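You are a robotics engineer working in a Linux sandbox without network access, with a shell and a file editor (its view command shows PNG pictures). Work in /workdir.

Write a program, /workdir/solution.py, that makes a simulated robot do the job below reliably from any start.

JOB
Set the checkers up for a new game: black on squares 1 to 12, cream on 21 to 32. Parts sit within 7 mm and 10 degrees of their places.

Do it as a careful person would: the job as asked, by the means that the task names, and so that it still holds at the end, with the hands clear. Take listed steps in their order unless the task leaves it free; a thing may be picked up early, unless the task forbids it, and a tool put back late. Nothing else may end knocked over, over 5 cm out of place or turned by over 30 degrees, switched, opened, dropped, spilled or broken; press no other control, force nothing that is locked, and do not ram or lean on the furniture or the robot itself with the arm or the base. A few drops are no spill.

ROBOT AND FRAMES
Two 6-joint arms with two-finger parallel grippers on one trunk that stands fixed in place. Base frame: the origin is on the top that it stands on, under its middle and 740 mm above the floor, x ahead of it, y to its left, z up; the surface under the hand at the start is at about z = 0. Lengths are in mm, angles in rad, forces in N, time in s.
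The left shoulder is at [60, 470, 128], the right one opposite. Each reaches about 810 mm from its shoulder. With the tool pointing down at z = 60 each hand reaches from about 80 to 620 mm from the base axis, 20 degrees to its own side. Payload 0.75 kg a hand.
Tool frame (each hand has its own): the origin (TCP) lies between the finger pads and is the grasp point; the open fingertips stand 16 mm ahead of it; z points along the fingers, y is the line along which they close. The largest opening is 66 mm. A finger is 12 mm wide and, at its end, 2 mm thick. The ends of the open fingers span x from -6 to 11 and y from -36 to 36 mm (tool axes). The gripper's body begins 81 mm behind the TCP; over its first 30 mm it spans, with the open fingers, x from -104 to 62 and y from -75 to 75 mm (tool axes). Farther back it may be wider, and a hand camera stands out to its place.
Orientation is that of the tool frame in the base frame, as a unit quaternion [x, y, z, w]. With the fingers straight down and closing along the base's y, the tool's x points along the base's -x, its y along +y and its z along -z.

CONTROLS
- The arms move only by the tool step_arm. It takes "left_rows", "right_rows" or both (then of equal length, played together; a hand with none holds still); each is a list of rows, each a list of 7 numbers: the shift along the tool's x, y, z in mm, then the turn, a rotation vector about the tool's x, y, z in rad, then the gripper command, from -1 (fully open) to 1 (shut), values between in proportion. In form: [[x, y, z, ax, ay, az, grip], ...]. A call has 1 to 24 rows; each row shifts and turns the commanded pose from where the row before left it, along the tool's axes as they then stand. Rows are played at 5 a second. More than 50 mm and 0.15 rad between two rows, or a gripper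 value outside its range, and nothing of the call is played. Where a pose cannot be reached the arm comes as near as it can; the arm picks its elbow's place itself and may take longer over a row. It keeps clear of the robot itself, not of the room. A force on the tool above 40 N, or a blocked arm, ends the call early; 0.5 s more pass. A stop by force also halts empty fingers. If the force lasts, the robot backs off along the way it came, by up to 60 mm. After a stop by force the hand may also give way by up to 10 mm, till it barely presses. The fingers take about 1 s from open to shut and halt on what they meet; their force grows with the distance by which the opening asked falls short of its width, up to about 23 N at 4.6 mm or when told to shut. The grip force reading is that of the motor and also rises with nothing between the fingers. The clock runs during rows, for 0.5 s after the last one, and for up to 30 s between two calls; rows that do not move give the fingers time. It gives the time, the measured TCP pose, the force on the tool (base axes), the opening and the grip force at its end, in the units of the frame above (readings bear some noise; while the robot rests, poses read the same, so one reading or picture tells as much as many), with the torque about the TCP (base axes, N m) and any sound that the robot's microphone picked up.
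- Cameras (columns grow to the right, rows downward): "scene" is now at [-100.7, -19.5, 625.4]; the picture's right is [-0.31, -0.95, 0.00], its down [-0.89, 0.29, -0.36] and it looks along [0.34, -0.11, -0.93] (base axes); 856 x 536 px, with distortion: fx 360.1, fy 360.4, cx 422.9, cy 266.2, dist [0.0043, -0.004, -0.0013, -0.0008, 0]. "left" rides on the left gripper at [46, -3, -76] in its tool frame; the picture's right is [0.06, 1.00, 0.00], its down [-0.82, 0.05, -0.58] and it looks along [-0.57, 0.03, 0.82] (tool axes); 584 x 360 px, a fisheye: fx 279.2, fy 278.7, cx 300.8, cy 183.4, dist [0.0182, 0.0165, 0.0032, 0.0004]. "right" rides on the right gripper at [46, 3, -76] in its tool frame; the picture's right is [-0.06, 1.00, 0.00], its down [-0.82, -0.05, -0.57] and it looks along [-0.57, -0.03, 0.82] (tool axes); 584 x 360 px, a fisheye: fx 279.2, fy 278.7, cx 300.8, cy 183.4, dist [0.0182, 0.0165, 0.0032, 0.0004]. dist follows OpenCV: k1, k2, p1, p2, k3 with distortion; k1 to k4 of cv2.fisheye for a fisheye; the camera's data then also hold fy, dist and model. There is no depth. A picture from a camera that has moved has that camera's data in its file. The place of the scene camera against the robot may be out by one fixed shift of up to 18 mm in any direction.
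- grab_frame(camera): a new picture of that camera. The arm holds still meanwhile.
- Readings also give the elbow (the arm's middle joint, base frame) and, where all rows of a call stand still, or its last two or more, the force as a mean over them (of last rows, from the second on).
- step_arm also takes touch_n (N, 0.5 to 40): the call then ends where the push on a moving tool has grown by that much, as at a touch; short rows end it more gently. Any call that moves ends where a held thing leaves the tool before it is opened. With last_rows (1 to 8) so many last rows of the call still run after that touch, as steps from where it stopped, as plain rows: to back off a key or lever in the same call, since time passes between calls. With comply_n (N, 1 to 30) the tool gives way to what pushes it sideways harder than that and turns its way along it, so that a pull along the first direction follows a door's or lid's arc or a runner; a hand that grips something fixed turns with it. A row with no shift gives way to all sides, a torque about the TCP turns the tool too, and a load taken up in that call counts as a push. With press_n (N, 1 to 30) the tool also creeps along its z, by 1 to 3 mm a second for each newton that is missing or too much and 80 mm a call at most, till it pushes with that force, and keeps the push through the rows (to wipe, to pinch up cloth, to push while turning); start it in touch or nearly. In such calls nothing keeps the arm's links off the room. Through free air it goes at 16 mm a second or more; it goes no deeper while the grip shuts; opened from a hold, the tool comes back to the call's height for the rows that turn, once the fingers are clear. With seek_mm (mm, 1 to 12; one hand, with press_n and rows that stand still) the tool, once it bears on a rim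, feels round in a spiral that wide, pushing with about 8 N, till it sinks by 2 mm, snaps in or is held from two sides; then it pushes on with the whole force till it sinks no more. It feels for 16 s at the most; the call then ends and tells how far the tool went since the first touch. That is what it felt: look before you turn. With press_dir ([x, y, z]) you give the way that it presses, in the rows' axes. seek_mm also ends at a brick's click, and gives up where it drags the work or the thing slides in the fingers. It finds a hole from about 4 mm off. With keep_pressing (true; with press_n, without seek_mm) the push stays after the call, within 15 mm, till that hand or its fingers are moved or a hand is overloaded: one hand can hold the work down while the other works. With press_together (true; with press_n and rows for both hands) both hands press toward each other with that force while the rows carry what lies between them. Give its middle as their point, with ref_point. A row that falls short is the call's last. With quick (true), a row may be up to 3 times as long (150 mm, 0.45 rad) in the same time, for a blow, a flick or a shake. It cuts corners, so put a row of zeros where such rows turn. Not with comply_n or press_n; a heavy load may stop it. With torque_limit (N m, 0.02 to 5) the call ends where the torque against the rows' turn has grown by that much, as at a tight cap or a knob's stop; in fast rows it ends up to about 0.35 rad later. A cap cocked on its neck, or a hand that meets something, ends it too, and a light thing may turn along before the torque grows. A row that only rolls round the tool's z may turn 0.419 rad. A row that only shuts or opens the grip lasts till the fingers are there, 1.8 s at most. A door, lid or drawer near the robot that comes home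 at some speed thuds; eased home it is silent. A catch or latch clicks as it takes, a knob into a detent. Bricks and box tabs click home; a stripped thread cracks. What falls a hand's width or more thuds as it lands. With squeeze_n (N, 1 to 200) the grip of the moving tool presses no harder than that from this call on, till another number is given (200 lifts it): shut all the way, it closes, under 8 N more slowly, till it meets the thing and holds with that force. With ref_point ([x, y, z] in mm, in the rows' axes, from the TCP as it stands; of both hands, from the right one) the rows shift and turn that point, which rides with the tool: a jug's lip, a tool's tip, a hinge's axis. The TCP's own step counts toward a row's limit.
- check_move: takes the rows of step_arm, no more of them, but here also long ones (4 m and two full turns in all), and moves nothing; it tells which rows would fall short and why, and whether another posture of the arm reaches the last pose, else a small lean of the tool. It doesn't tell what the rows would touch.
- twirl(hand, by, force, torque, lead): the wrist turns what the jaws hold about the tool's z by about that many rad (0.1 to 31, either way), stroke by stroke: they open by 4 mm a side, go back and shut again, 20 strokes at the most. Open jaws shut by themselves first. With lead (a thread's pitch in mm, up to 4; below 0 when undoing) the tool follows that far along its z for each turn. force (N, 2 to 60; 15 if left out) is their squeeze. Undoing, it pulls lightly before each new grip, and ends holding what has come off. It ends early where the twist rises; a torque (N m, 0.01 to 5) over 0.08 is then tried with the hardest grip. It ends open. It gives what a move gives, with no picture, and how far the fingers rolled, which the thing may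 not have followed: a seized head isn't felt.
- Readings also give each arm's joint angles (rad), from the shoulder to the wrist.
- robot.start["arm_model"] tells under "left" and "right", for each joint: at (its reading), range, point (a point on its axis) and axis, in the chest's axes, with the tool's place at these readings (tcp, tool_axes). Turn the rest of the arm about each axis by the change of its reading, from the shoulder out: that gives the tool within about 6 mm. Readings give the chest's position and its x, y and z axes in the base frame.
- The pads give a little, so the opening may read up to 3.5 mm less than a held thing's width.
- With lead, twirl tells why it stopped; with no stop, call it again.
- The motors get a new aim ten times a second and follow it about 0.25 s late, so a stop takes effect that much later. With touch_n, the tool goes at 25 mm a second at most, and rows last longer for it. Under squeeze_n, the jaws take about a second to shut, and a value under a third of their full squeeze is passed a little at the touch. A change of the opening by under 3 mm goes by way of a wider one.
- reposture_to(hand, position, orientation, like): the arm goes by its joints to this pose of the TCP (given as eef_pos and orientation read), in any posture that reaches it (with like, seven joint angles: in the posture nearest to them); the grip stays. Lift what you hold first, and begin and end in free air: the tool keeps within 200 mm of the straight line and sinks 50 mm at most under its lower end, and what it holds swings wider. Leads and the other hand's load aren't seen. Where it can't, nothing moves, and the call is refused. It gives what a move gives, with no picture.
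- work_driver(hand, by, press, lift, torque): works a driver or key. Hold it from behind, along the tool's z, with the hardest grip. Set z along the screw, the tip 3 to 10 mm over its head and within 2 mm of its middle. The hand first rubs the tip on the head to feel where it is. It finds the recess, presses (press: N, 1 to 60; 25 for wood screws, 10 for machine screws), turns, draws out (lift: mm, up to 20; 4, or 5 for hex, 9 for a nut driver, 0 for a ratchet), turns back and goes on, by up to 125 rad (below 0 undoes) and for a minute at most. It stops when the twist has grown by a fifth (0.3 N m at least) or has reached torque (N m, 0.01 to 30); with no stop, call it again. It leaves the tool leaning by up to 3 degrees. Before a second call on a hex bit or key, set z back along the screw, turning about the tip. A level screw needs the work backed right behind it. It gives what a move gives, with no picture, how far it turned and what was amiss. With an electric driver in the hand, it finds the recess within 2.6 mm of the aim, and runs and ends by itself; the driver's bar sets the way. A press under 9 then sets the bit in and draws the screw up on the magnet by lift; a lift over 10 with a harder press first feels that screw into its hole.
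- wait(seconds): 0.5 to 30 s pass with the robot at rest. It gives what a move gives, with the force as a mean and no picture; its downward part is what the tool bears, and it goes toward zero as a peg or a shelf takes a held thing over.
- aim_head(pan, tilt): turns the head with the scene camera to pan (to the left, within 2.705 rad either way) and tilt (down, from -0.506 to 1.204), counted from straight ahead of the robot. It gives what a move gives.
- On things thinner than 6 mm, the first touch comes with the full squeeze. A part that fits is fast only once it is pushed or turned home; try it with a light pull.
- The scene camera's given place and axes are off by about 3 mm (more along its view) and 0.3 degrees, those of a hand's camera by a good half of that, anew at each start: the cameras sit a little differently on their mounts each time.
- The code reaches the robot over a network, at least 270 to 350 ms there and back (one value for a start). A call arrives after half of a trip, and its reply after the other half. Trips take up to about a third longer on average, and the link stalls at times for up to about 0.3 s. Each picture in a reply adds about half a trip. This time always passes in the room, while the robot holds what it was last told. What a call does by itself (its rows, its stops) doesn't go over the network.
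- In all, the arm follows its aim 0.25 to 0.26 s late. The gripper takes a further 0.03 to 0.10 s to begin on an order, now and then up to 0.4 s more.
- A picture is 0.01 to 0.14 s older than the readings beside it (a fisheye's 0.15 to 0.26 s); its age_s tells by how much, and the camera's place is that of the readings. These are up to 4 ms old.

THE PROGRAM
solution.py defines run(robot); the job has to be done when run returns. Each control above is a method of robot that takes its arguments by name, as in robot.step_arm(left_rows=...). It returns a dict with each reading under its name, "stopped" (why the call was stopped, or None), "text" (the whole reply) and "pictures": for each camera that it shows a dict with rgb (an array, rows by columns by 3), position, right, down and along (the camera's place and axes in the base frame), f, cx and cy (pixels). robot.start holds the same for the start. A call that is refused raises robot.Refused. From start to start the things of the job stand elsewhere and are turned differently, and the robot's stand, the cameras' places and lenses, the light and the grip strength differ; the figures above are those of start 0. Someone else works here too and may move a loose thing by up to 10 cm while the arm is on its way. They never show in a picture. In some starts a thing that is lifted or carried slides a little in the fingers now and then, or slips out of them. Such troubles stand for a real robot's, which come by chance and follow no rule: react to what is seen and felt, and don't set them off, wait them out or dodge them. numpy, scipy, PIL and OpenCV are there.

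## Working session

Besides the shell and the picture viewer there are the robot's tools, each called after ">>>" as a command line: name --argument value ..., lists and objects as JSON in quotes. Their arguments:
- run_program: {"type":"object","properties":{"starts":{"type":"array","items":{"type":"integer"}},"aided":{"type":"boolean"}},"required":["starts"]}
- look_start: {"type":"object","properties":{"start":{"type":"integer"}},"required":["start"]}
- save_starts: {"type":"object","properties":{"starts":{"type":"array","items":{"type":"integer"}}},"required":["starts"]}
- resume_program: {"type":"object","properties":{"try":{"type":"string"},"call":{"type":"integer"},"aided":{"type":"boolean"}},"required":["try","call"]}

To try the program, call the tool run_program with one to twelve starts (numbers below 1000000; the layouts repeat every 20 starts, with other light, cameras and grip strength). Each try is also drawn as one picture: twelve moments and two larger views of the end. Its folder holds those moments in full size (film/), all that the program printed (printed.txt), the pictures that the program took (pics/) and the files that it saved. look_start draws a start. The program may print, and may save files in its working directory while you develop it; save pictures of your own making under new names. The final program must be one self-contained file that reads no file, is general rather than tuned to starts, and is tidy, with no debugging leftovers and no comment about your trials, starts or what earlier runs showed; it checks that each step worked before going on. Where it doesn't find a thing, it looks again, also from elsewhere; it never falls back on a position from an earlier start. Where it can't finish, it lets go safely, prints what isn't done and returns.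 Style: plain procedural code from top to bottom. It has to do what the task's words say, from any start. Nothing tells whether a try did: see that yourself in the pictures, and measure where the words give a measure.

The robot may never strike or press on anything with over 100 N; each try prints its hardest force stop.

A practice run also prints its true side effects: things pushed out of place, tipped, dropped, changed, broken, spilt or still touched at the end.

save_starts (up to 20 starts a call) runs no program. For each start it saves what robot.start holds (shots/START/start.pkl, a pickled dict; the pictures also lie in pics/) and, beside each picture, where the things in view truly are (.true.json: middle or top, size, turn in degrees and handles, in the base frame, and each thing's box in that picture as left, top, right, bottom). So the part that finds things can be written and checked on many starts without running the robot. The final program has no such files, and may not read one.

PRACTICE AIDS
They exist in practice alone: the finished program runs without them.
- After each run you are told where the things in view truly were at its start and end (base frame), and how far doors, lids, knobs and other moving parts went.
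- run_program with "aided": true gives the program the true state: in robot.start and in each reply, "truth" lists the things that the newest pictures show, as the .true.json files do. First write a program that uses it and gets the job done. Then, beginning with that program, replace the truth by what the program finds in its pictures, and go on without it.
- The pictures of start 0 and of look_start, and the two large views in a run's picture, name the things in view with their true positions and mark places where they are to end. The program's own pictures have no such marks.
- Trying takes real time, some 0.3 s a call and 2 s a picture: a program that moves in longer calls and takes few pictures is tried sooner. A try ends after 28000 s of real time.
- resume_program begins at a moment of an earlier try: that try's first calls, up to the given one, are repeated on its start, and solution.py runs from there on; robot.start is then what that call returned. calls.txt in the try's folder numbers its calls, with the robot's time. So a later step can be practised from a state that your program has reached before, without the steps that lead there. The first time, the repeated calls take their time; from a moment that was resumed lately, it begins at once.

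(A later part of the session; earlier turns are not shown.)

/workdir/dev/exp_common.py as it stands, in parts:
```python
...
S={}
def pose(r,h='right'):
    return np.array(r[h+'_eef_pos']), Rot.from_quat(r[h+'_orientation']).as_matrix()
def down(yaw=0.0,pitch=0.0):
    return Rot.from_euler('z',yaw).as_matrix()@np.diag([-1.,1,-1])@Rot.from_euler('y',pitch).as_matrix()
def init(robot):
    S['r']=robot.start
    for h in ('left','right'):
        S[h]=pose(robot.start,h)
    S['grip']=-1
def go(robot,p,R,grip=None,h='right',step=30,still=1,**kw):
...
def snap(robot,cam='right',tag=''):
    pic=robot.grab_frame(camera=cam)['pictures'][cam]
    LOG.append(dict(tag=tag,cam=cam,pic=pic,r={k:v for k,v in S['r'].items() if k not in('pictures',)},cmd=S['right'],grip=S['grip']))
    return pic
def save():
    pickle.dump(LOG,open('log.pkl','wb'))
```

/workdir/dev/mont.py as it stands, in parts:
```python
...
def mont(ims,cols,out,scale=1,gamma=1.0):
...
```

View /tmp/a.png

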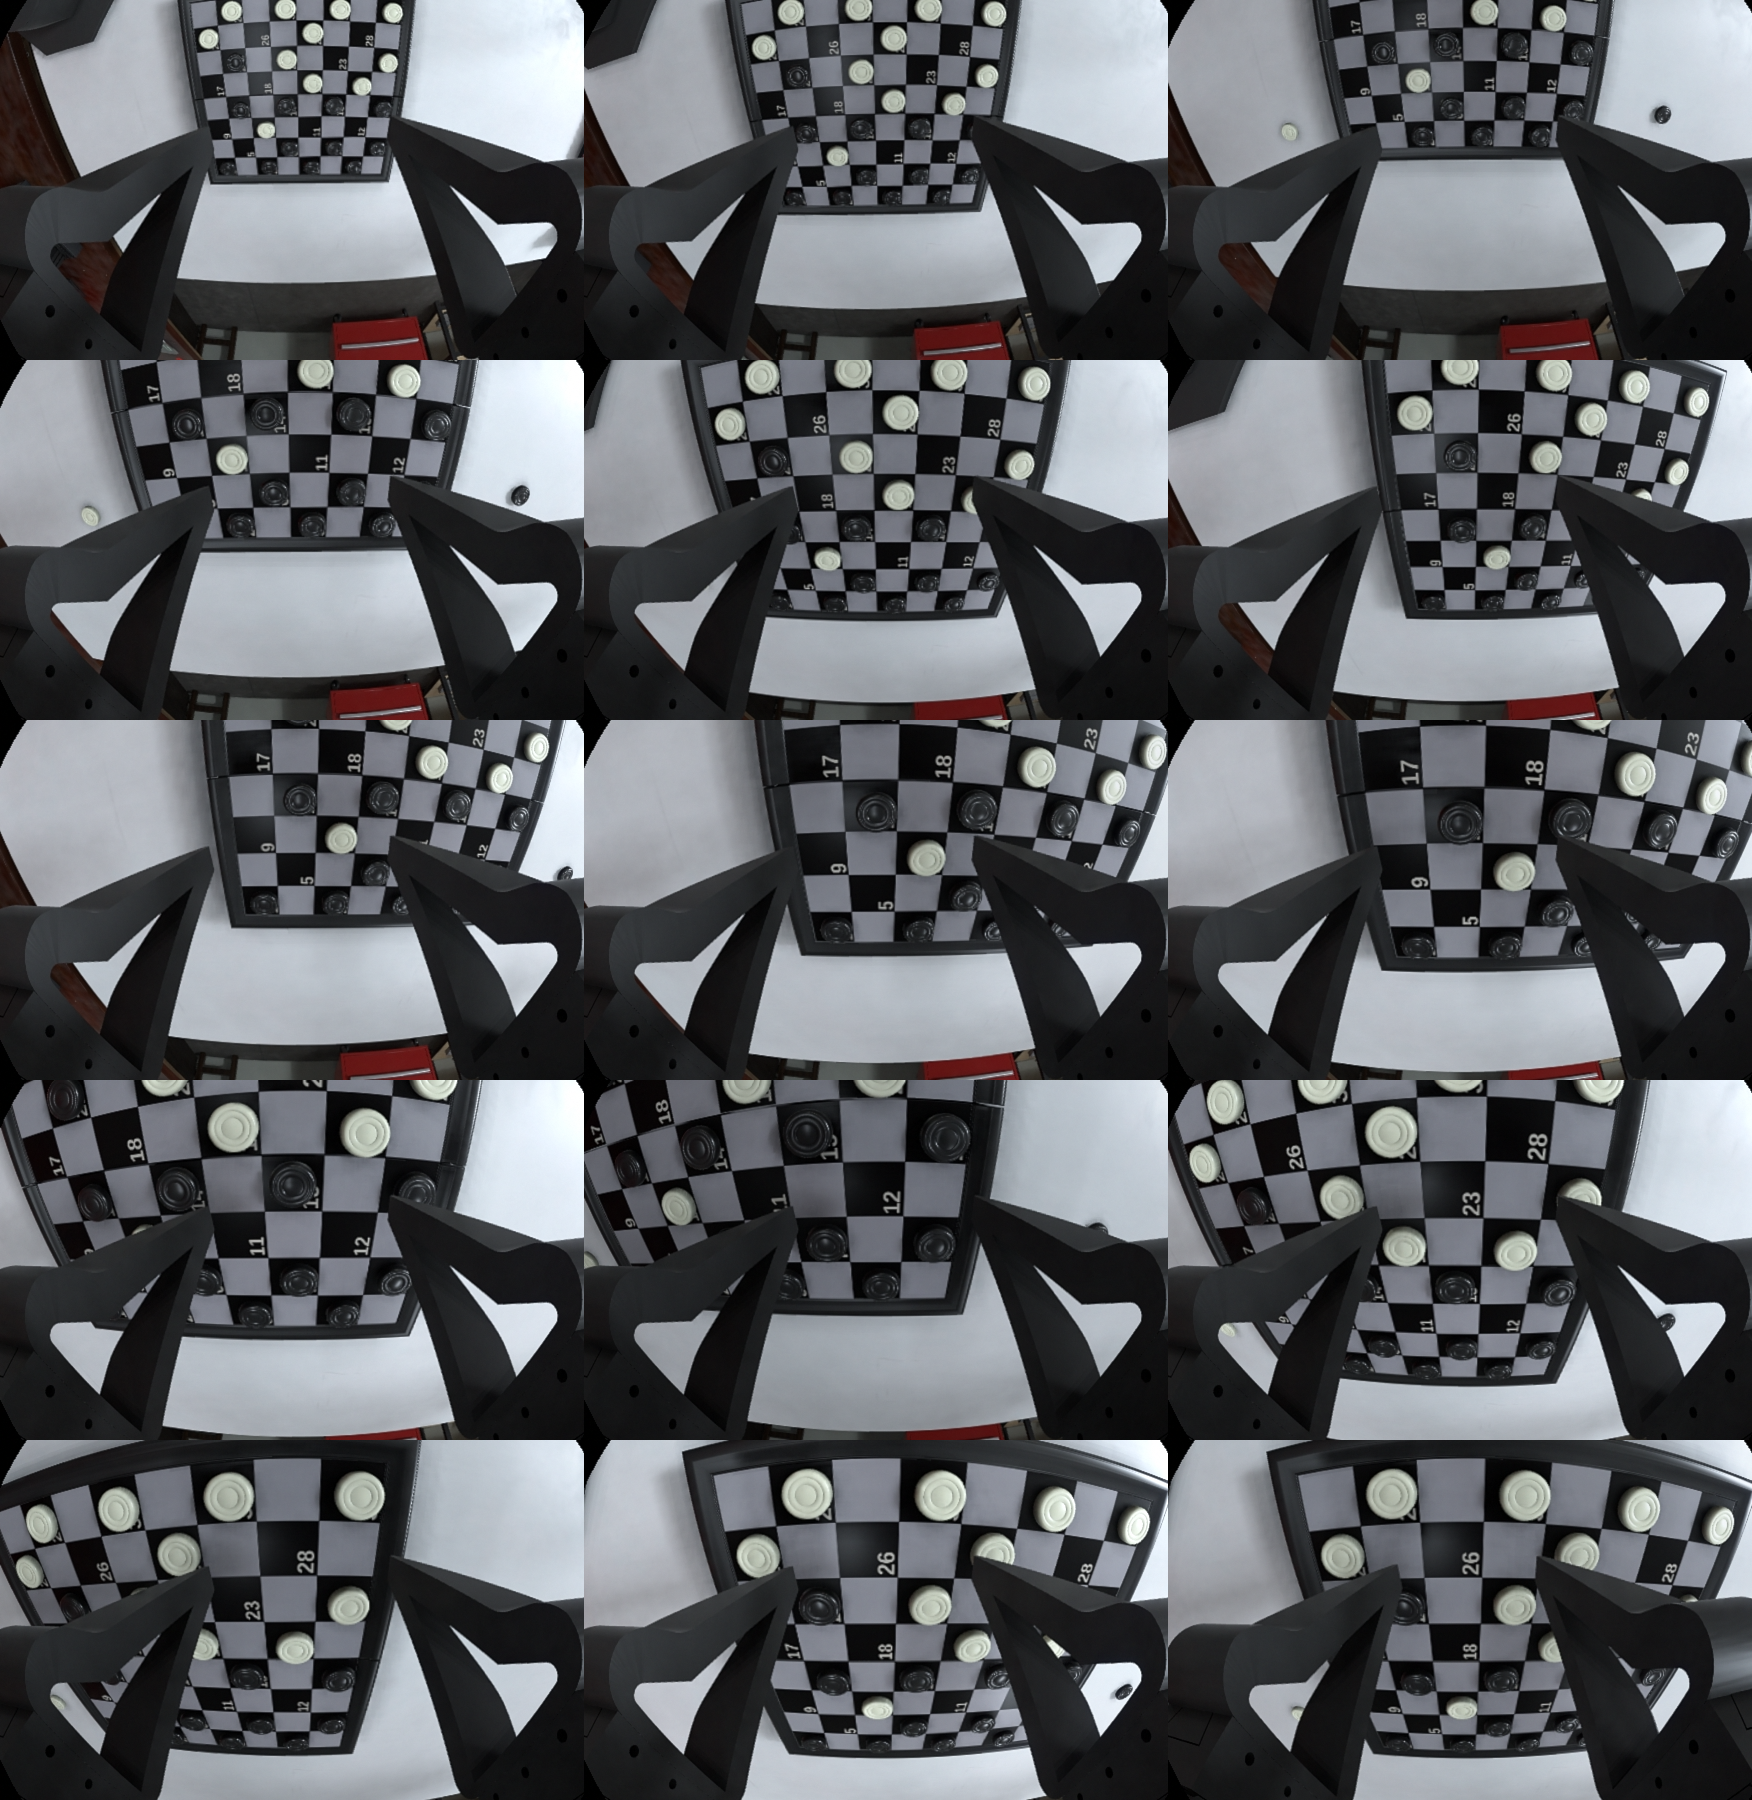

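View /tmp/b.png

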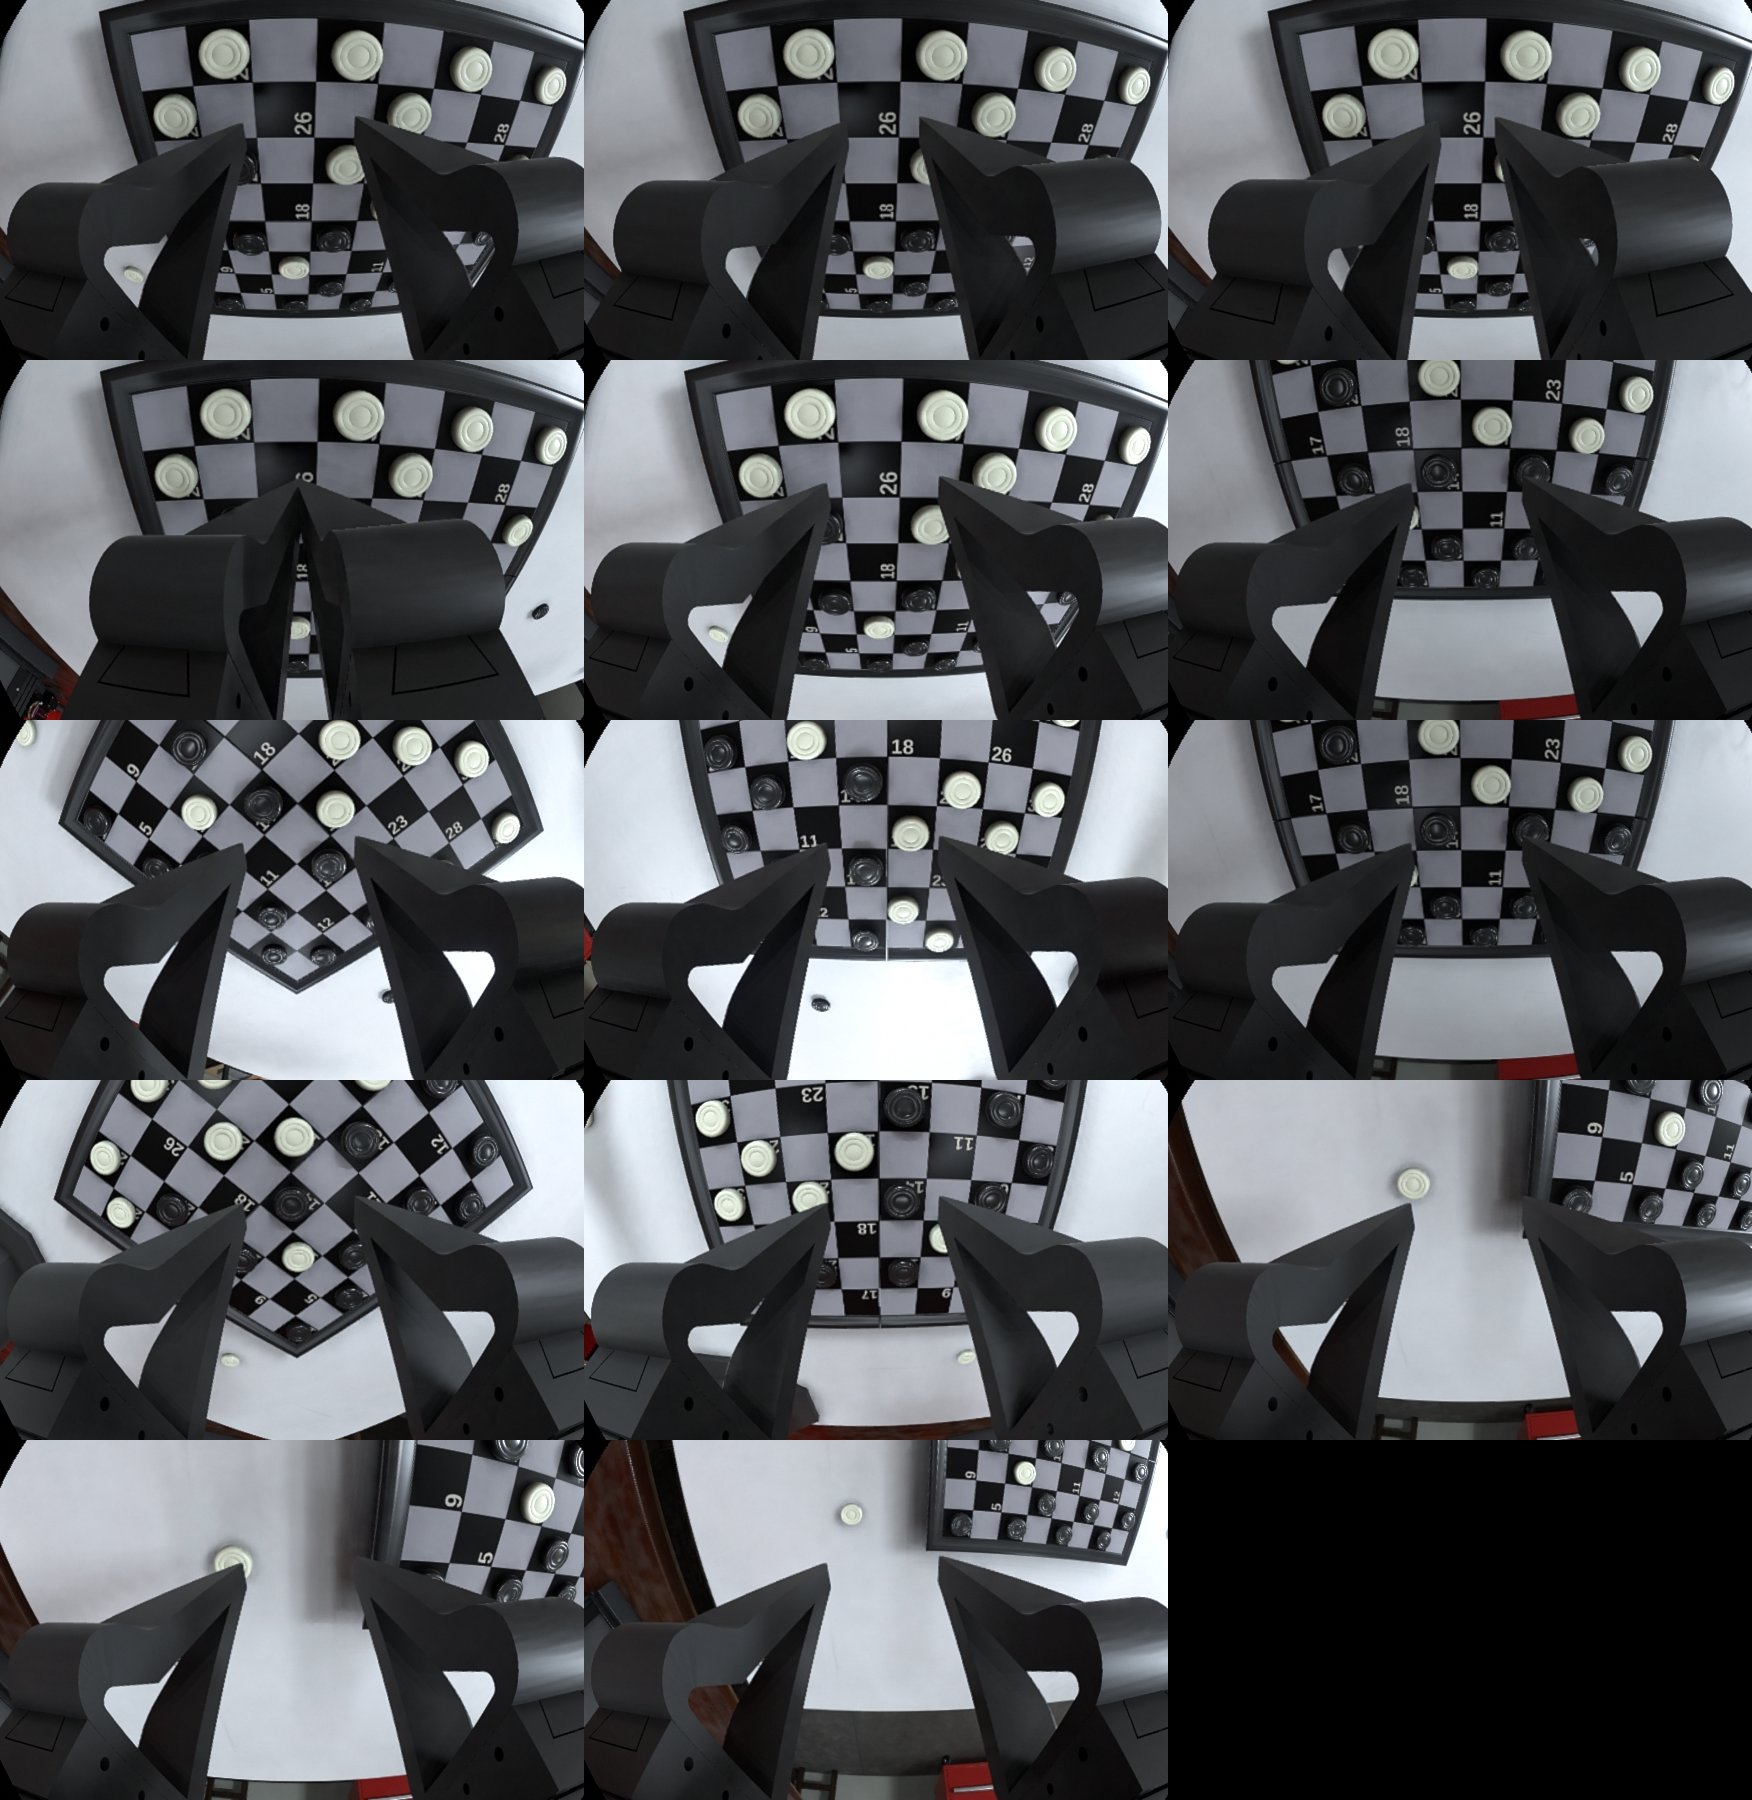

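```bash
cd /workdir; cat > dev/vis0.py <<'E'
import numpy as np, cv2
from scipy.spatial.transform import Rotation as Rot
from scipy.optimize import least_squares
SQ=27.75
def frame(R,p):
    T=np.eye(4); T[:3,:3]=R; T[:3,3]=p; return T
def apply(T,P): return P@T[:3,:3].T+T[:3,3]
def cam_frame(pic):
    M=np.array([pic['right'],pic['down'],pic['along']],float).T
    return frame(Rot.from_matrix(M).as_matrix(),pic['position'])
def project(pic,T,P):
    """T camera pose in frame of P"""
    Q=(P-T[:3,3])@T[:3,:3]
    z=np.maximum(Q[...,2],1e-3); x=Q[...,0]/z; y=Q[...,1]/z
    k=pic['dist']; r2=x*x+y*y
    if pic['model']=='fisheye':
        r=np.sqrt(r2)+1e-9; t=np.arctan(r); t2=t*t
        s=t*(1+t2*(k[0]+t2*(k[1]+t2*(k[2]+t2*k[3]))))/r
        u,v=x*s,y*s
    else:
        r2=np.minimum(r2,4)
        s=1+r2*(k[0]+r2*(k[1]+r2*k[4]))
        u=x*s+2*k[2]*x*y+k[3]*(r2+2*x*x); v=y*s+k[2]*(r2+2*y*y)+2*k[3]*x*y
    return np.stack([pic['f']*u+pic['cx'],pic['fy']*v+pic['cy']],-1)
def sample(img,uv,border=0):
    uv=uv.astype(np.float32)
    return cv2.remap(img,uv[...,0],uv[...,1],cv2.INTER_LINEAR,borderMode=cv2.BORDER_CONSTANT,borderValue=border)
def grid(cx,cy,half,res,z=0):
    a=np.arange(-half,half+res/2,res)
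    X,Y=np.meshgrid(cx+a,cy+a,indexing='ij')
    return np.stack([X,Y,np.full_like(X,z)],-1)
def is_dark(x,y):
    return (np.floor(x/SQ)+np.floor(y/SQ))%2==1
def edges():
    P=[];N=[]
    for i in range(-3,4):
        for j in range(-4,4):
            for t in (0.15,0.5,0.85):
                for p,n in (((i*SQ,(j+t)*SQ),(1,0)),(((j+t)*SQ,i*SQ),(0,1))):
                    n=np.array(n,float)
                    if is_dark(*(np.array(p)+n)): n=-n
                    P.append([*p,0]); N.append([*n,0])
    return np.array(P),np.array(N)
EP,EN=edges()
def nudge(T,x):
    return frame(Rot.from_rotvec(x[3:]).as_matrix()@T[:3,:3],T[:3,3]+x[:3])
def refine(pic,gray,mask,T,reaches=(9,6,3,2,1.5)):
    for reach in reaches:
        step=max(reach/10,0.25)
        o=np.arange(-reach-1.5,reach+1.5+1e-6,step)
        pts=EP[:,None]+o[None,:,None]*EN[:,None]
        uv=project(pic,T,pts)
        prof=sample(gray,uv); ok=sample(mask,uv).min(1)>0.99
        g=cv2.GaussianBlur(np.gradient(prof,axis=1),(0,0),sigmaX=0.7/step,sigmaY=0.01)
        k=g[:,1:-1].argmax(1)+1; i=np.arange(len(k))
        a,b,c=g[i,k-1],g[i,k],g[i,k+1]
        d=o[k]+step*np.clip(0.5*(a-c)/np.minimum(a-2*b+c,-1e-6),-1,1)
        ok&=(b>0.3*np.percentile(b[ok],70))&(abs(d)<reach)
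        seen=EP[ok]+d[ok,None]*EN[ok]
        rays=(seen-T[:3,3])@T[:3,:3]
        def res(x):
            U=nudge(T,x); r=rays@U[:3,:3].T
            hit=U[:3,3]-r*(U[2,3]/r[:,2:])
            return ((hit-EP[ok])*EN[ok]).sum(1)
        f=least_squares(res,np.zeros(6),loss='cauchy',f_scale=reach/5,x_scale=[1,1,1,.005,.005,.005])
        T=nudge(T,f.x)
    return T,f.fun,ok
def coarse(pic,gray,mask,T,span=40):
    res=2.0
    half=140+span
    G=grid(0,0,half,res); uv=project(pic,T,G)
    img=sample(gray,uv); m=(sample(mask,uv)>0.99).astype(np.float32)
    best=None
    g=grid(0,0,140,res)
    for yaw in np.radians([-6,-3,0,3,6]):
        q=g@Rot.from_euler('z',yaw).as_matrix()
        e=np.abs(q[...,:2]).max(-1)
        t=np.where(e<4*SQ,np.where(is_dark(q[...,0],q[...,1]),-1,1),np.where(e<124,-1,np.where(e<138,1,0))).astype(np.float32)
        lev=np.percentile(img[m>0],60)*0.6
        s=cv2.matchTemplate((np.clip(img/lev-1,-.5,.5)*m).astype(np.float32),t,cv2.TM_CCORR)
        i,j=np.unravel_index(s.argmax(),s.shape)
        if best is None or s[i,j]>best[0]: best=(s[i,j],i*res-span,j*res-span,yaw)
    B=frame(Rot.from_euler('z',best[3]).as_matrix(),[best[1],best[2],0])
    return np.linalg.inv(B)@T,best
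E
cat > dev/t1.py <<'E'
import sys; sys.path.insert(0,'dev')
from vis0 import *; from mont import *
import pickle
np.set_printoptions(suppress=True,precision=2,linewidth=200)
B=frame(Rot.from_euler('z',-0.35,degrees=True).as_matrix(),[254.3,-164.8,18])
for run in sys.argv[1:]:
    L=pickle.load(open(run+'/log.pkl','rb'))
    ims=[]
    for l in L:
        if l['cam']!='right': continue
        pic=l['pic']; gray=pic['rgb'].astype(np.float32).mean(2)
        gap=l['r']['right_finger_gap']
        mask=np.ones(gray.shape,np.float32)
        h=gap*1.38
        cv2.fillPoly(mask,[np.int32([[300-h+8,110],[300-h-30,360],[0,360],[0,170],[300-h-140,150]]),np.int32([[300+h-8,105],[300+h+30,360],[584,360],[584,150],[300+h+140,140]])],0)
        C=cam_frame(pic); T0=np.linalg.inv(B)@C
        T,b=coarse(pic,gray,mask,T0)
        T,r,ok=refine(pic,gray,mask,T)
        tool=frame(Rot.from_quat(l['r']['right_orientation']).as_matrix(),l['r']['right_eef_pos'])
        X=np.linalg.inv(tool)@C
        true=B@T@np.linalg.inv(X)
        tip=np.array([0,0,16.])
        print(np.array(l['cmd'][0]),'tip err',apply(true,tip)-apply(tool,tip),'rot',np.degrees(Rot.from_matrix(true[:3,:3]@tool[:3,:3].T).as_rotvec()),'n',ok.sum(),(abs(r)<.4).sum(),'mad %.2f'%np.median(abs(r)),np.array(b[1:]),X[:3,3])
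        ims.append(sample(pic['rgb'][...,::-1].copy(),project(pic,T,grid(0,0,145,0.7)))[::-1,::-1])
    mont(ims[:16],4,'/tmp/a.png')
E
python3 dev/t1.py runs/004_start11 runs/004_start10
```

```text
[ 200. -165.  250.] tip err [4.   7.05 0.79] rot [ 0.92 -1.4   2.5 ] n 317 242 mad 0.22 [-10.   -14.    -0.05] [ 46.71   2.75 -75.85]
[ 200. -165.  180.] tip err [3.6  6.53 0.99] rot [ 0.99 -1.35  2.79] n 290 247 mad 0.15 [ -8.   -12.    -0.05] [ 46.66   2.96 -74.98]
[ 280. -165.  180.] tip err [3.12 5.37 0.21] rot [ 0.57 -1.75  2.73] n 182 158 mad 0.15 [-8.   -6.   -0.05] [ 46.75   3.15 -75.81]
[ 280. -165.  120.] tip err [2.41 5.66 0.35] rot [ 0.53 -1.78  3.  ] n 157 136 mad 0.11 [-6.   -6.   -0.05] [ 46.69   3.1  -75.96]
[ 200. -165.  120.] tip err [2.83 6.88 0.27] rot [ 0.73 -1.28  3.  ] n 259 218 mad 0.13 [ -6.   -10.    -0.05] [ 46.84   3.13 -75.96]
[ 200. -234.  120.] tip err [3.05 6.18 0.16] rot [ 0.69 -1.38  3.05] n 225 205 mad 0.11 [ -4.   -10.    -0.05] [ 46.8    2.85 -75.72]
[ 270. -234.  120.] tip err [ 2.98  5.13 -0.45] rot [ 0.45 -1.71  3.04] n 177 163 mad 0.13 [-2.   -6.   -0.05] [ 46.59   2.94 -76.59]
[ 270. -234.   80.] tip err [ 2.58  5.18 -0.25] rot [ 0.54 -1.75  3.11] n 152 133 mad 0.12 [-2.   -6.   -0.05] [ 47.19   3.05 -76.06]
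[ 270. -234.   65.] tip err [ 2.33  5.15 -0.27] rot [ 0.55 -1.7   3.15] n 141 124 mad 0.14 [ 0.   -4.   -0.05] [ 46.79   3.   -75.97]
[ 270. -123.   65.] tip err [2.7  6.22 0.24] rot [ 0.61 -1.34  3.11] n 163 145 mad 0.13 [-6.   -6.   -0.05] [ 46.84   3.04 -76.31]
[296. -95.  65.] tip err [2.54 6.23 0.5 ] rot [ 0.68 -1.44  3.02] n 135 116 mad 0.11 [-8.   -4.   -0.05] [ 46.45   3.34 -76.11]
[ 212. -123.   65.] tip err [2.13 7.22 0.57] rot [ 0.9  -1.22  3.17] n 209 187 mad 0.10 [ -6.   -10.    -0.05] [ 46.74   2.82 -76.07]
[184. -95.  65.] tip err [1.89 7.4  1.11] rot [ 1.18 -1.14  3.15] n 177 152 mad 0.10 [ -8.   -12.    -0.05] [ 46.48   2.93 -76.1 ]
[ 184. -206.   65.] tip err [2.02 6.5  0.34] rot [ 1.   -1.25  3.29] n 205 181 mad 0.10 [ -4.   -12.    -0.05] [ 46.81   3.15 -75.74]
[ 184. -206.   65.] tip err [2.11 6.47 0.38] rot [ 0.97 -1.25  3.29] n 175 157 mad 0.08 [ -4.   -12.    -0.05] [ 46.8    3.44 -75.94]
[ 184. -206.   65.] tip err [2.08 6.49 0.36] rot [ 0.99 -1.29  3.28] n 152 129 mad 0.09 [ -4.   -12.    -0.05] [ 46.81   3.15 -75.74]
[ 184. -206.   65.] tip err [2.05 6.47 0.38] rot [ 0.93 -1.3   3.28] n 126 110 mad 0.09 [ -2.   -12.    -0.05] [ 46.81   3.25 -75.74]
[ 184. -206.   65.] tip err [1.87 6.58 0.15] rot [ 0.94 -1.29  3.28] n 112 95 mad 0.08 [ -2.   -12.    -0.05] [ 46.46   3.15 -76.03]
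[ 184. -206.   65.] tip err [1.79 6.7  0.11] rot [ 0.9  -1.31  3.27] n 70 67 mad 0.06 [  0.   -12.    -0.05] [ 46.35   3.05 -76.23]
[ 184. -206.   65.] tip err [1.84 6.61 0.14] rot [ 0.91 -1.32  3.27] n 155 137 mad 0.10 [ -2.   -12.    -0.05] [ 46.35   3.15 -76.23]
[ 254. -165.  100.] tip err [3.16 5.87 0.2 ] rot [ 0.67 -1.19  3.04] n 154 133 mad 0.10 [-6.   -6.   -0.05] [ 46.55   3.1  -76.12]
[ 254. -165.  100.] tip err [1.5  6.95 0.09] rot [ 0.61 -1.56  3.01] n 188 173 mad 0.12 [-4.   -8.   -0.05] [ 46.39   3.07 -76.11]
[ 254. -165.  100.] tip err [ 0.66  6.61 -0.08] rot [ 0.74 -1.5   3.05] n 147 131 mad 0.15 [-4.   -8.   -0.05] [ 46.14   3.13 -76.18]
[ 254. -165.  100.] tip err [3.24 5.68 0.15] rot [ 0.73 -1.28  3.06] n 153 130 mad 0.11 [-6.   -6.   -0.05] [ 46.78   3.28 -76.32]
[ 254. -165.  100.] tip err [2.63 4.88 0.15] rot [ 0.53 -1.6   3.08] n 194 180 mad 0.10 [-6.   -6.   -0.05] [ 46.46   2.69 -75.98]
[ 254. -165.  100.] tip err [2.03 4.26 0.12] rot [ 0.38 -1.44  3.01] n 164 150 mad 0.14 [-4.   -4.   -0.05] [ 46.36   2.85 -75.92]
[ 330. -330.  100.] tip err [-25.85  30.78   1.1 ] rot [-0.59 -1.77  3.03] n 106 102 mad 0.05 [ 32.   -26.    -0.05] [ 46.78   3.12 -76.22]
[ 330. -330.   60.] tip err [-26.22  30.83   1.1 ] rot [-0.54 -1.75  3.13] n 68 64 mad 0.07 [ 32.   -28.    -0.05] [ 46.61   2.97 -75.96]
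[ 330. -330.  200.] tip err [2.49 3.16 0.69] rot [-0.59 -1.76  2.65] n 152 138 mad 0.10 [ 0.    4.   -0.05] [ 46.8    3.16 -76.29]
[ 200. -165.  250.] tip err [-0.48  6.13  0.8 ] rot [1.17 0.75 1.36] n 317 240 mad 0.22 [  4. -12.   0.] [ 46.54   2.68 -76.13]
[ 200. -165.  180.] tip err [-0.39  5.6   1.01] rot [1.18 0.76 1.06] n 301 251 mad 0.18 [  2. -10.   0.] [ 46.69   2.79 -76.09]
[ 280. -165.  180.] tip err [0.24 4.82 0.58] rot [1.31 0.51 1.09] n 209 174 mad 0.17 [ 2. -8.  0.] [ 46.6    3.19 -76.31]
[ 280. -165.  120.] tip err [0.01 4.72 1.04] rot [1.31 0.34 0.92] n 171 157 mad 0.14 [ 2. -8.  0.] [ 46.74   2.79 -75.69]
[ 200. -165.  120.] tip err [-0.17  5.37  1.05] rot [1.17 0.72 0.88] n 266 239 mad 0.14 [ 2. -8.  0.] [ 47.05   2.88 -75.88]
[ 200. -234.  120.] tip err [-0.65  5.18  0.73] rot [1.2  0.55 0.87] n 222 198 mad 0.13 [  2. -10.   0.] [ 46.8    3.08 -76.16]
[ 270. -234.  120.] tip err [0.09 4.75 0.41] rot [1.43 0.18 0.88] n 178 164 mad 0.17 [ 2. -8.  0.] [ 46.79   2.99 -76.21]
[ 270. -234.   80.] tip err [0.1  4.57 0.22] rot [1.38 0.17 0.74] n 161 146 mad 0.14 [ 2. -8.  0.] [ 46.79   2.74 -76.18]
[ 270. -234.   65.] tip err [0.44 4.85 0.75] rot [1.36 0.1  0.68] n 152 138 mad 0.11 [ 0. -8.  0.] [ 47.09   2.24 -75.58]
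[ 270. -123.   65.] tip err [0.65 4.59 0.52] rot [1.05 0.5  0.77] n 164 147 mad 0.13 [ 0. -6.  0.] [ 46.69   3.09 -76.11]
[296. -95.  65.] tip err [0.64 4.17 0.66] rot [1.22 0.43 0.87] n 140 124 mad 0.15 [ 0. -6.  0.] [ 46.49   3.28 -76.41]
[ 212. -123.   65.] tip err [0.12 5.05 0.82] rot [1.11 0.64 0.73] n 212 196 mad 0.11 [ 0. -6.  0.] [ 47.     2.77 -76.  ]
[184. -95.  65.] tip err [0.01 4.92 0.81] rot [1.12 0.75 0.75] n 183 163 mad 0.12 [ 2. -6.  0.] [ 46.74   3.09 -76.41]
[ 184. -206.   65.] tip err [-0.83  5.22  0.88] rot [1.08 0.54 0.69] n 199 174 mad 0.10 [ 2. -8.  0.] [ 46.49   2.33 -75.55]
[ 184. -206.   65.] tip err [-0.74  5.19  0.88] rot [1.08 0.51 0.67] n 175 155 mad 0.10 [ 2. -8.  0.] [ 46.69   2.83 -75.86]
[ 184. -206.   65.] tip err [-0.73  5.14  0.9 ] rot [1.07 0.53 0.69] n 157 139 mad 0.09 [ 2. -8.  0.] [ 46.7    2.84 -75.86]
[ 184. -206.   65.] tip err [-0.74  5.19  0.89] rot [1.08 0.54 0.69] n 124 109 mad 0.08 [ 2. -8.  0.] [ 46.7    2.74 -75.86]
[ 184. -206.   65.] tip err [-0.74  5.03  0.86] rot [1.08 0.53 0.71] n 110 101 mad 0.09 [ 2. -8.  0.] [ 46.65   3.04 -75.86]
[ 184. -206.   65.] tip err [-0.77  5.07  0.78] rot [1.11 0.56 0.7 ] n 60 57 mad 0.05 [ 0. -8.  0.] [ 46.55   2.93 -75.96]
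[ 184. -206.   65.] tip err [-0.71  4.99  0.89] rot [1.08 0.53 0.73] n 155 136 mad 0.10 [ 2. -8.  0.] [ 46.85   2.89 -75.85]
[ 254. -165.  100.] tip err [0.45 4.78 0.83] rot [1.21 0.72 0.8 ] n 158 142 mad 0.11 [ 0. -6.  0.] [ 46.49   3.08 -75.93]
[ 254. -165.  100.] tip err [-0.32  5.53  0.53] rot [1.14 0.35 0.8 ] n 189 171 mad 0.15 [ 2. -8.  0.] [ 46.46   3.03 -76.1 ]
[ 254. -165.  100.] tip err [-0.93  5.72  0.74] rot [1.23 0.32 0.82] n 145 133 mad 0.14 [ 2. -8.  0.] [ 46.28   3.38 -76.06]
[ 254. -165.  100.] tip err [0.46 4.87 0.67] rot [1.24 0.63 0.82] n 156 142 mad 0.11 [ 0. -6.  0.] [ 46.82   2.91 -76.33]
[ 254. -165.  100.] tip err [-0.63  4.36  0.44] rot [1.16 0.27 0.85] n 192 178 mad 0.12 [ 2. -6.  0.] [ 46.7    2.73 -76.38]
[ 254. -165.  100.] tip err [-0.63  4.16  0.52] rot [1.04 0.37 0.78] n 164 154 mad 0.13 [ 2. -6.  0.] [ 46.61   2.33 -76.26]
[ 330. -330.  100.] tip err [-27.59  31.78   2.37] rot [ 0.96 -0.24  0.71] n 110 106 mad 0.07 [ 28. -36.   0.] [ 46.91   2.79 -75.85]
[ 330. -330.   60.] tip err [-27.33  31.37   2.52] rot [ 0.87 -0.39  0.6 ] n 71 66 mad 0.06 [ 28. -36.   0.] [ 47.25   2.5  -75.48]
[ 330. -330.  200.] tip err [-0.2   4.7   2.39] rot [ 1.1  -0.16  1.04] n 151 135 mad 0.15 [  2. -12.   0.] [ 46.67   2.88 -76.09]
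```

View /tmp/a.png

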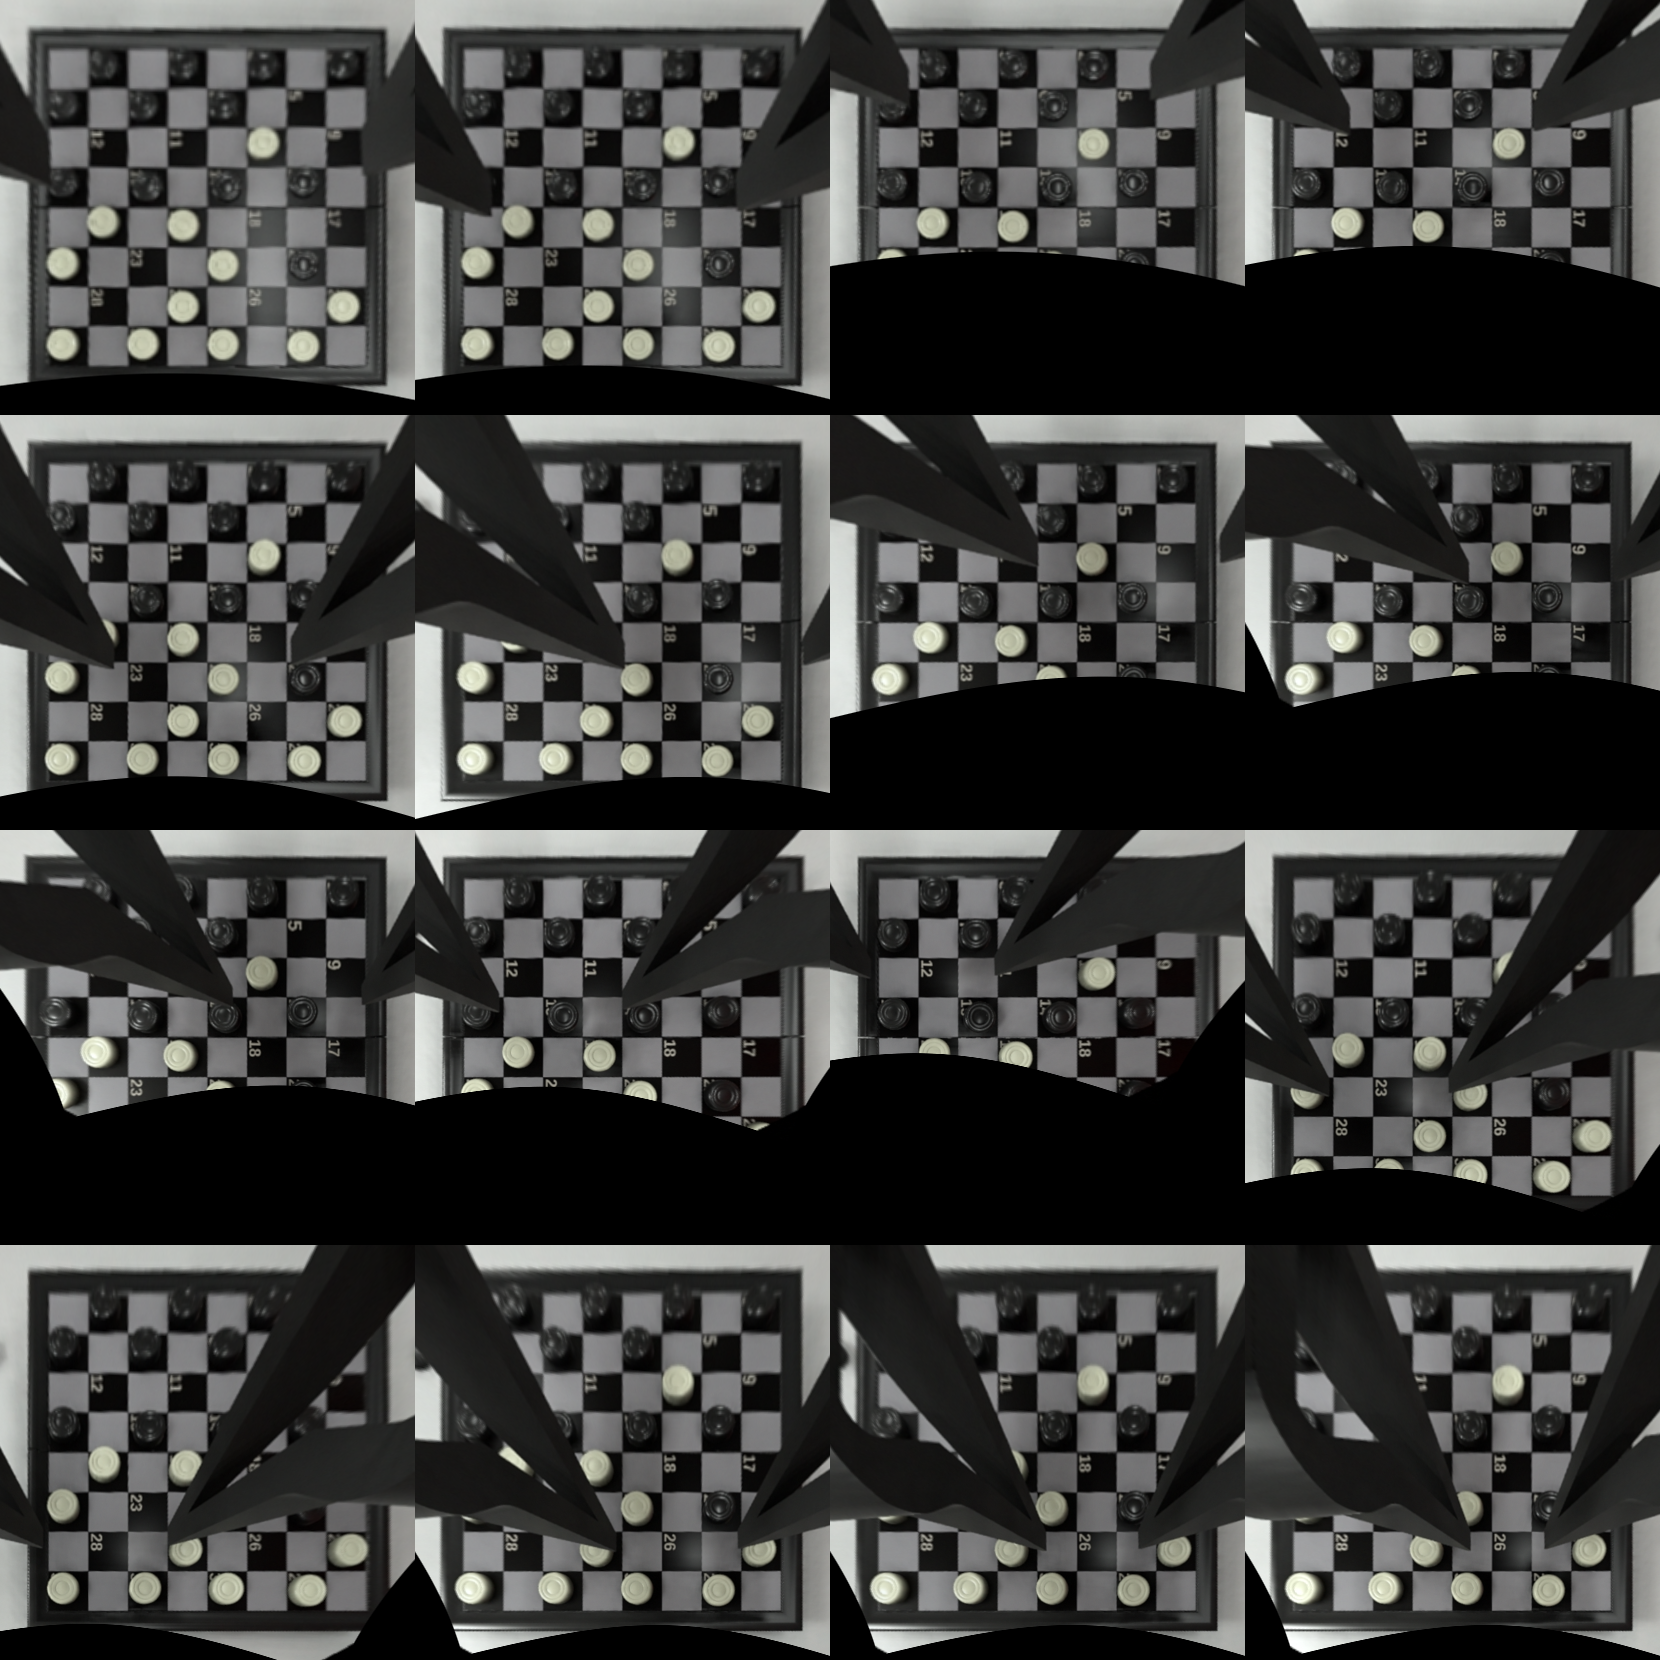

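```bash
cd /workdir; cat dev/exp_common.py dev/vis0.py > solution.py; cat >> solution.py <<'E'
np.set_printoptions(suppress=True,precision=2,linewidth=200)
B=frame(Rot.from_euler('z',-0.35,degrees=True).as_matrix(),[254.3,-164.8,18])
TIP=np.array([0,0,16.])
def sq(n):
    r,k=divmod(n-1,4)
    return np.array([(3.5-r)*SQ,(-3.5+2*k+r%2)*SQ])
def look(robot,tag=''):
    pic=snap(robot,tag=tag); gray=pic['rgb'].astype(np.float32).mean(2)
    gap=S['r']['right_finger_gap']
    mask=np.ones(gray.shape,np.float32)
    h=gap*1.38
    cv2.fillPoly(mask,[np.int32([[300-h+8,110],[300-h-30,360],[0,360],[0,170],[300-h-140,150]]),np.int32([[300+h-8,105],[300+h+30,360],[584,360],[584,150],[300+h+140,140]])],0)
    C=cam_frame(pic); T0=np.linalg.inv(B)@C
    T,b=coarse(pic,gray,mask,T0,20)
    T,r,ok=refine(pic,gray,mask,T)
    tool=C@np.linalg.inv(S['X'])
    true=B@T@np.linalg.inv(S['X'])
    S['d']=apply(true,TIP)-apply(tool,TIP); S['E']=true[:3,:3]@tool[:3,:3].T
    tip=apply(T@np.linalg.inv(S['X']),TIP)
    print('   look',tag,'tip',tip,'d',S['d'],'tilt',np.degrees(true[:2,2]))
    return tip
def tipnow():
    p,R=pose(S['r']); return apply(np.linalg.inv(B),p+R@TIP+S['d'])
def aim(robot,t,yaw=0,rel=True,**kw):
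    R=S['E'].T@down(yaw)
    if rel:
        p=S['right'][0]+B[:3,:3]@(np.array(t)-tipnow()); R=S['right'][1]
    else: p=apply(B,np.array(t))-S['d']-R@TIP
    go(robot,p,R,**kw); print('   tip',tipnow(),'want',np.array(t))
def run(robot):
    init(robot)
    p,R=pose(robot.start); S['X']=np.linalg.inv(frame(R,p))@cam_frame(robot.start['pictures']['right'])
    go(robot,(240,-200,120),down()); look(robot)
    aim(robot,[*sq(18),40],rel=False,grip=-0.1); look(robot)
    aim(robot,[*sq(18),15],step=8); look(robot)
    aim(robot,[*sq(18),5],step=4); look(robot)
    for i in range(12):
        go(robot,S['right'][0]-[0,0,1],S['right'][1],still=2); print('    ',tipnow())
        if i%3==2: look(robot,'touch')
    for a,b,yaw,h in ((15,11,0,1.5),(19,23,0,0.0),(16,12,1.57,1.0),(13,9,1.57,1.0)):
        go(robot,S['right'][0]+[0,0,40],S['right'][1])
        aim(robot,[*sq(a),40],yaw,rel=False,grip=-0.1); look(robot)
        aim(robot,[*sq(a),20],step=8)
        aim(robot,[*sq(a),10],step=4); look(robot)
        aim(robot,[*sq(a),4],step=3)
        aim(robot,[*sq(a),h],step=2); look(robot,'before grip')
        go(robot,*S['right'],grip=1,still=3); look(robot,'gripped')
        go(robot,S['right'][0]+[0,0,35],S['right'][1],step=8); look(robot,'lifted')
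        aim(robot,[*sq(b),25],yaw,rel=False,step=15); look(robot)
        aim(robot,[*sq(b),12],step=4)
        aim(robot,[*sq(b),5],step=3); look(robot)
        aim(robot,[*sq(b),h],step=2); look(robot,'down')
        go(robot,*S['right'],grip=0.05,still=3); look(robot,'open')
    go(robot,S['right'][0]+[0,0,40],S['right'][1])
    go(robot,(220,-165,180),down(),grip=-1); look(robot)
    save()
E
```

```text
(no output)
```

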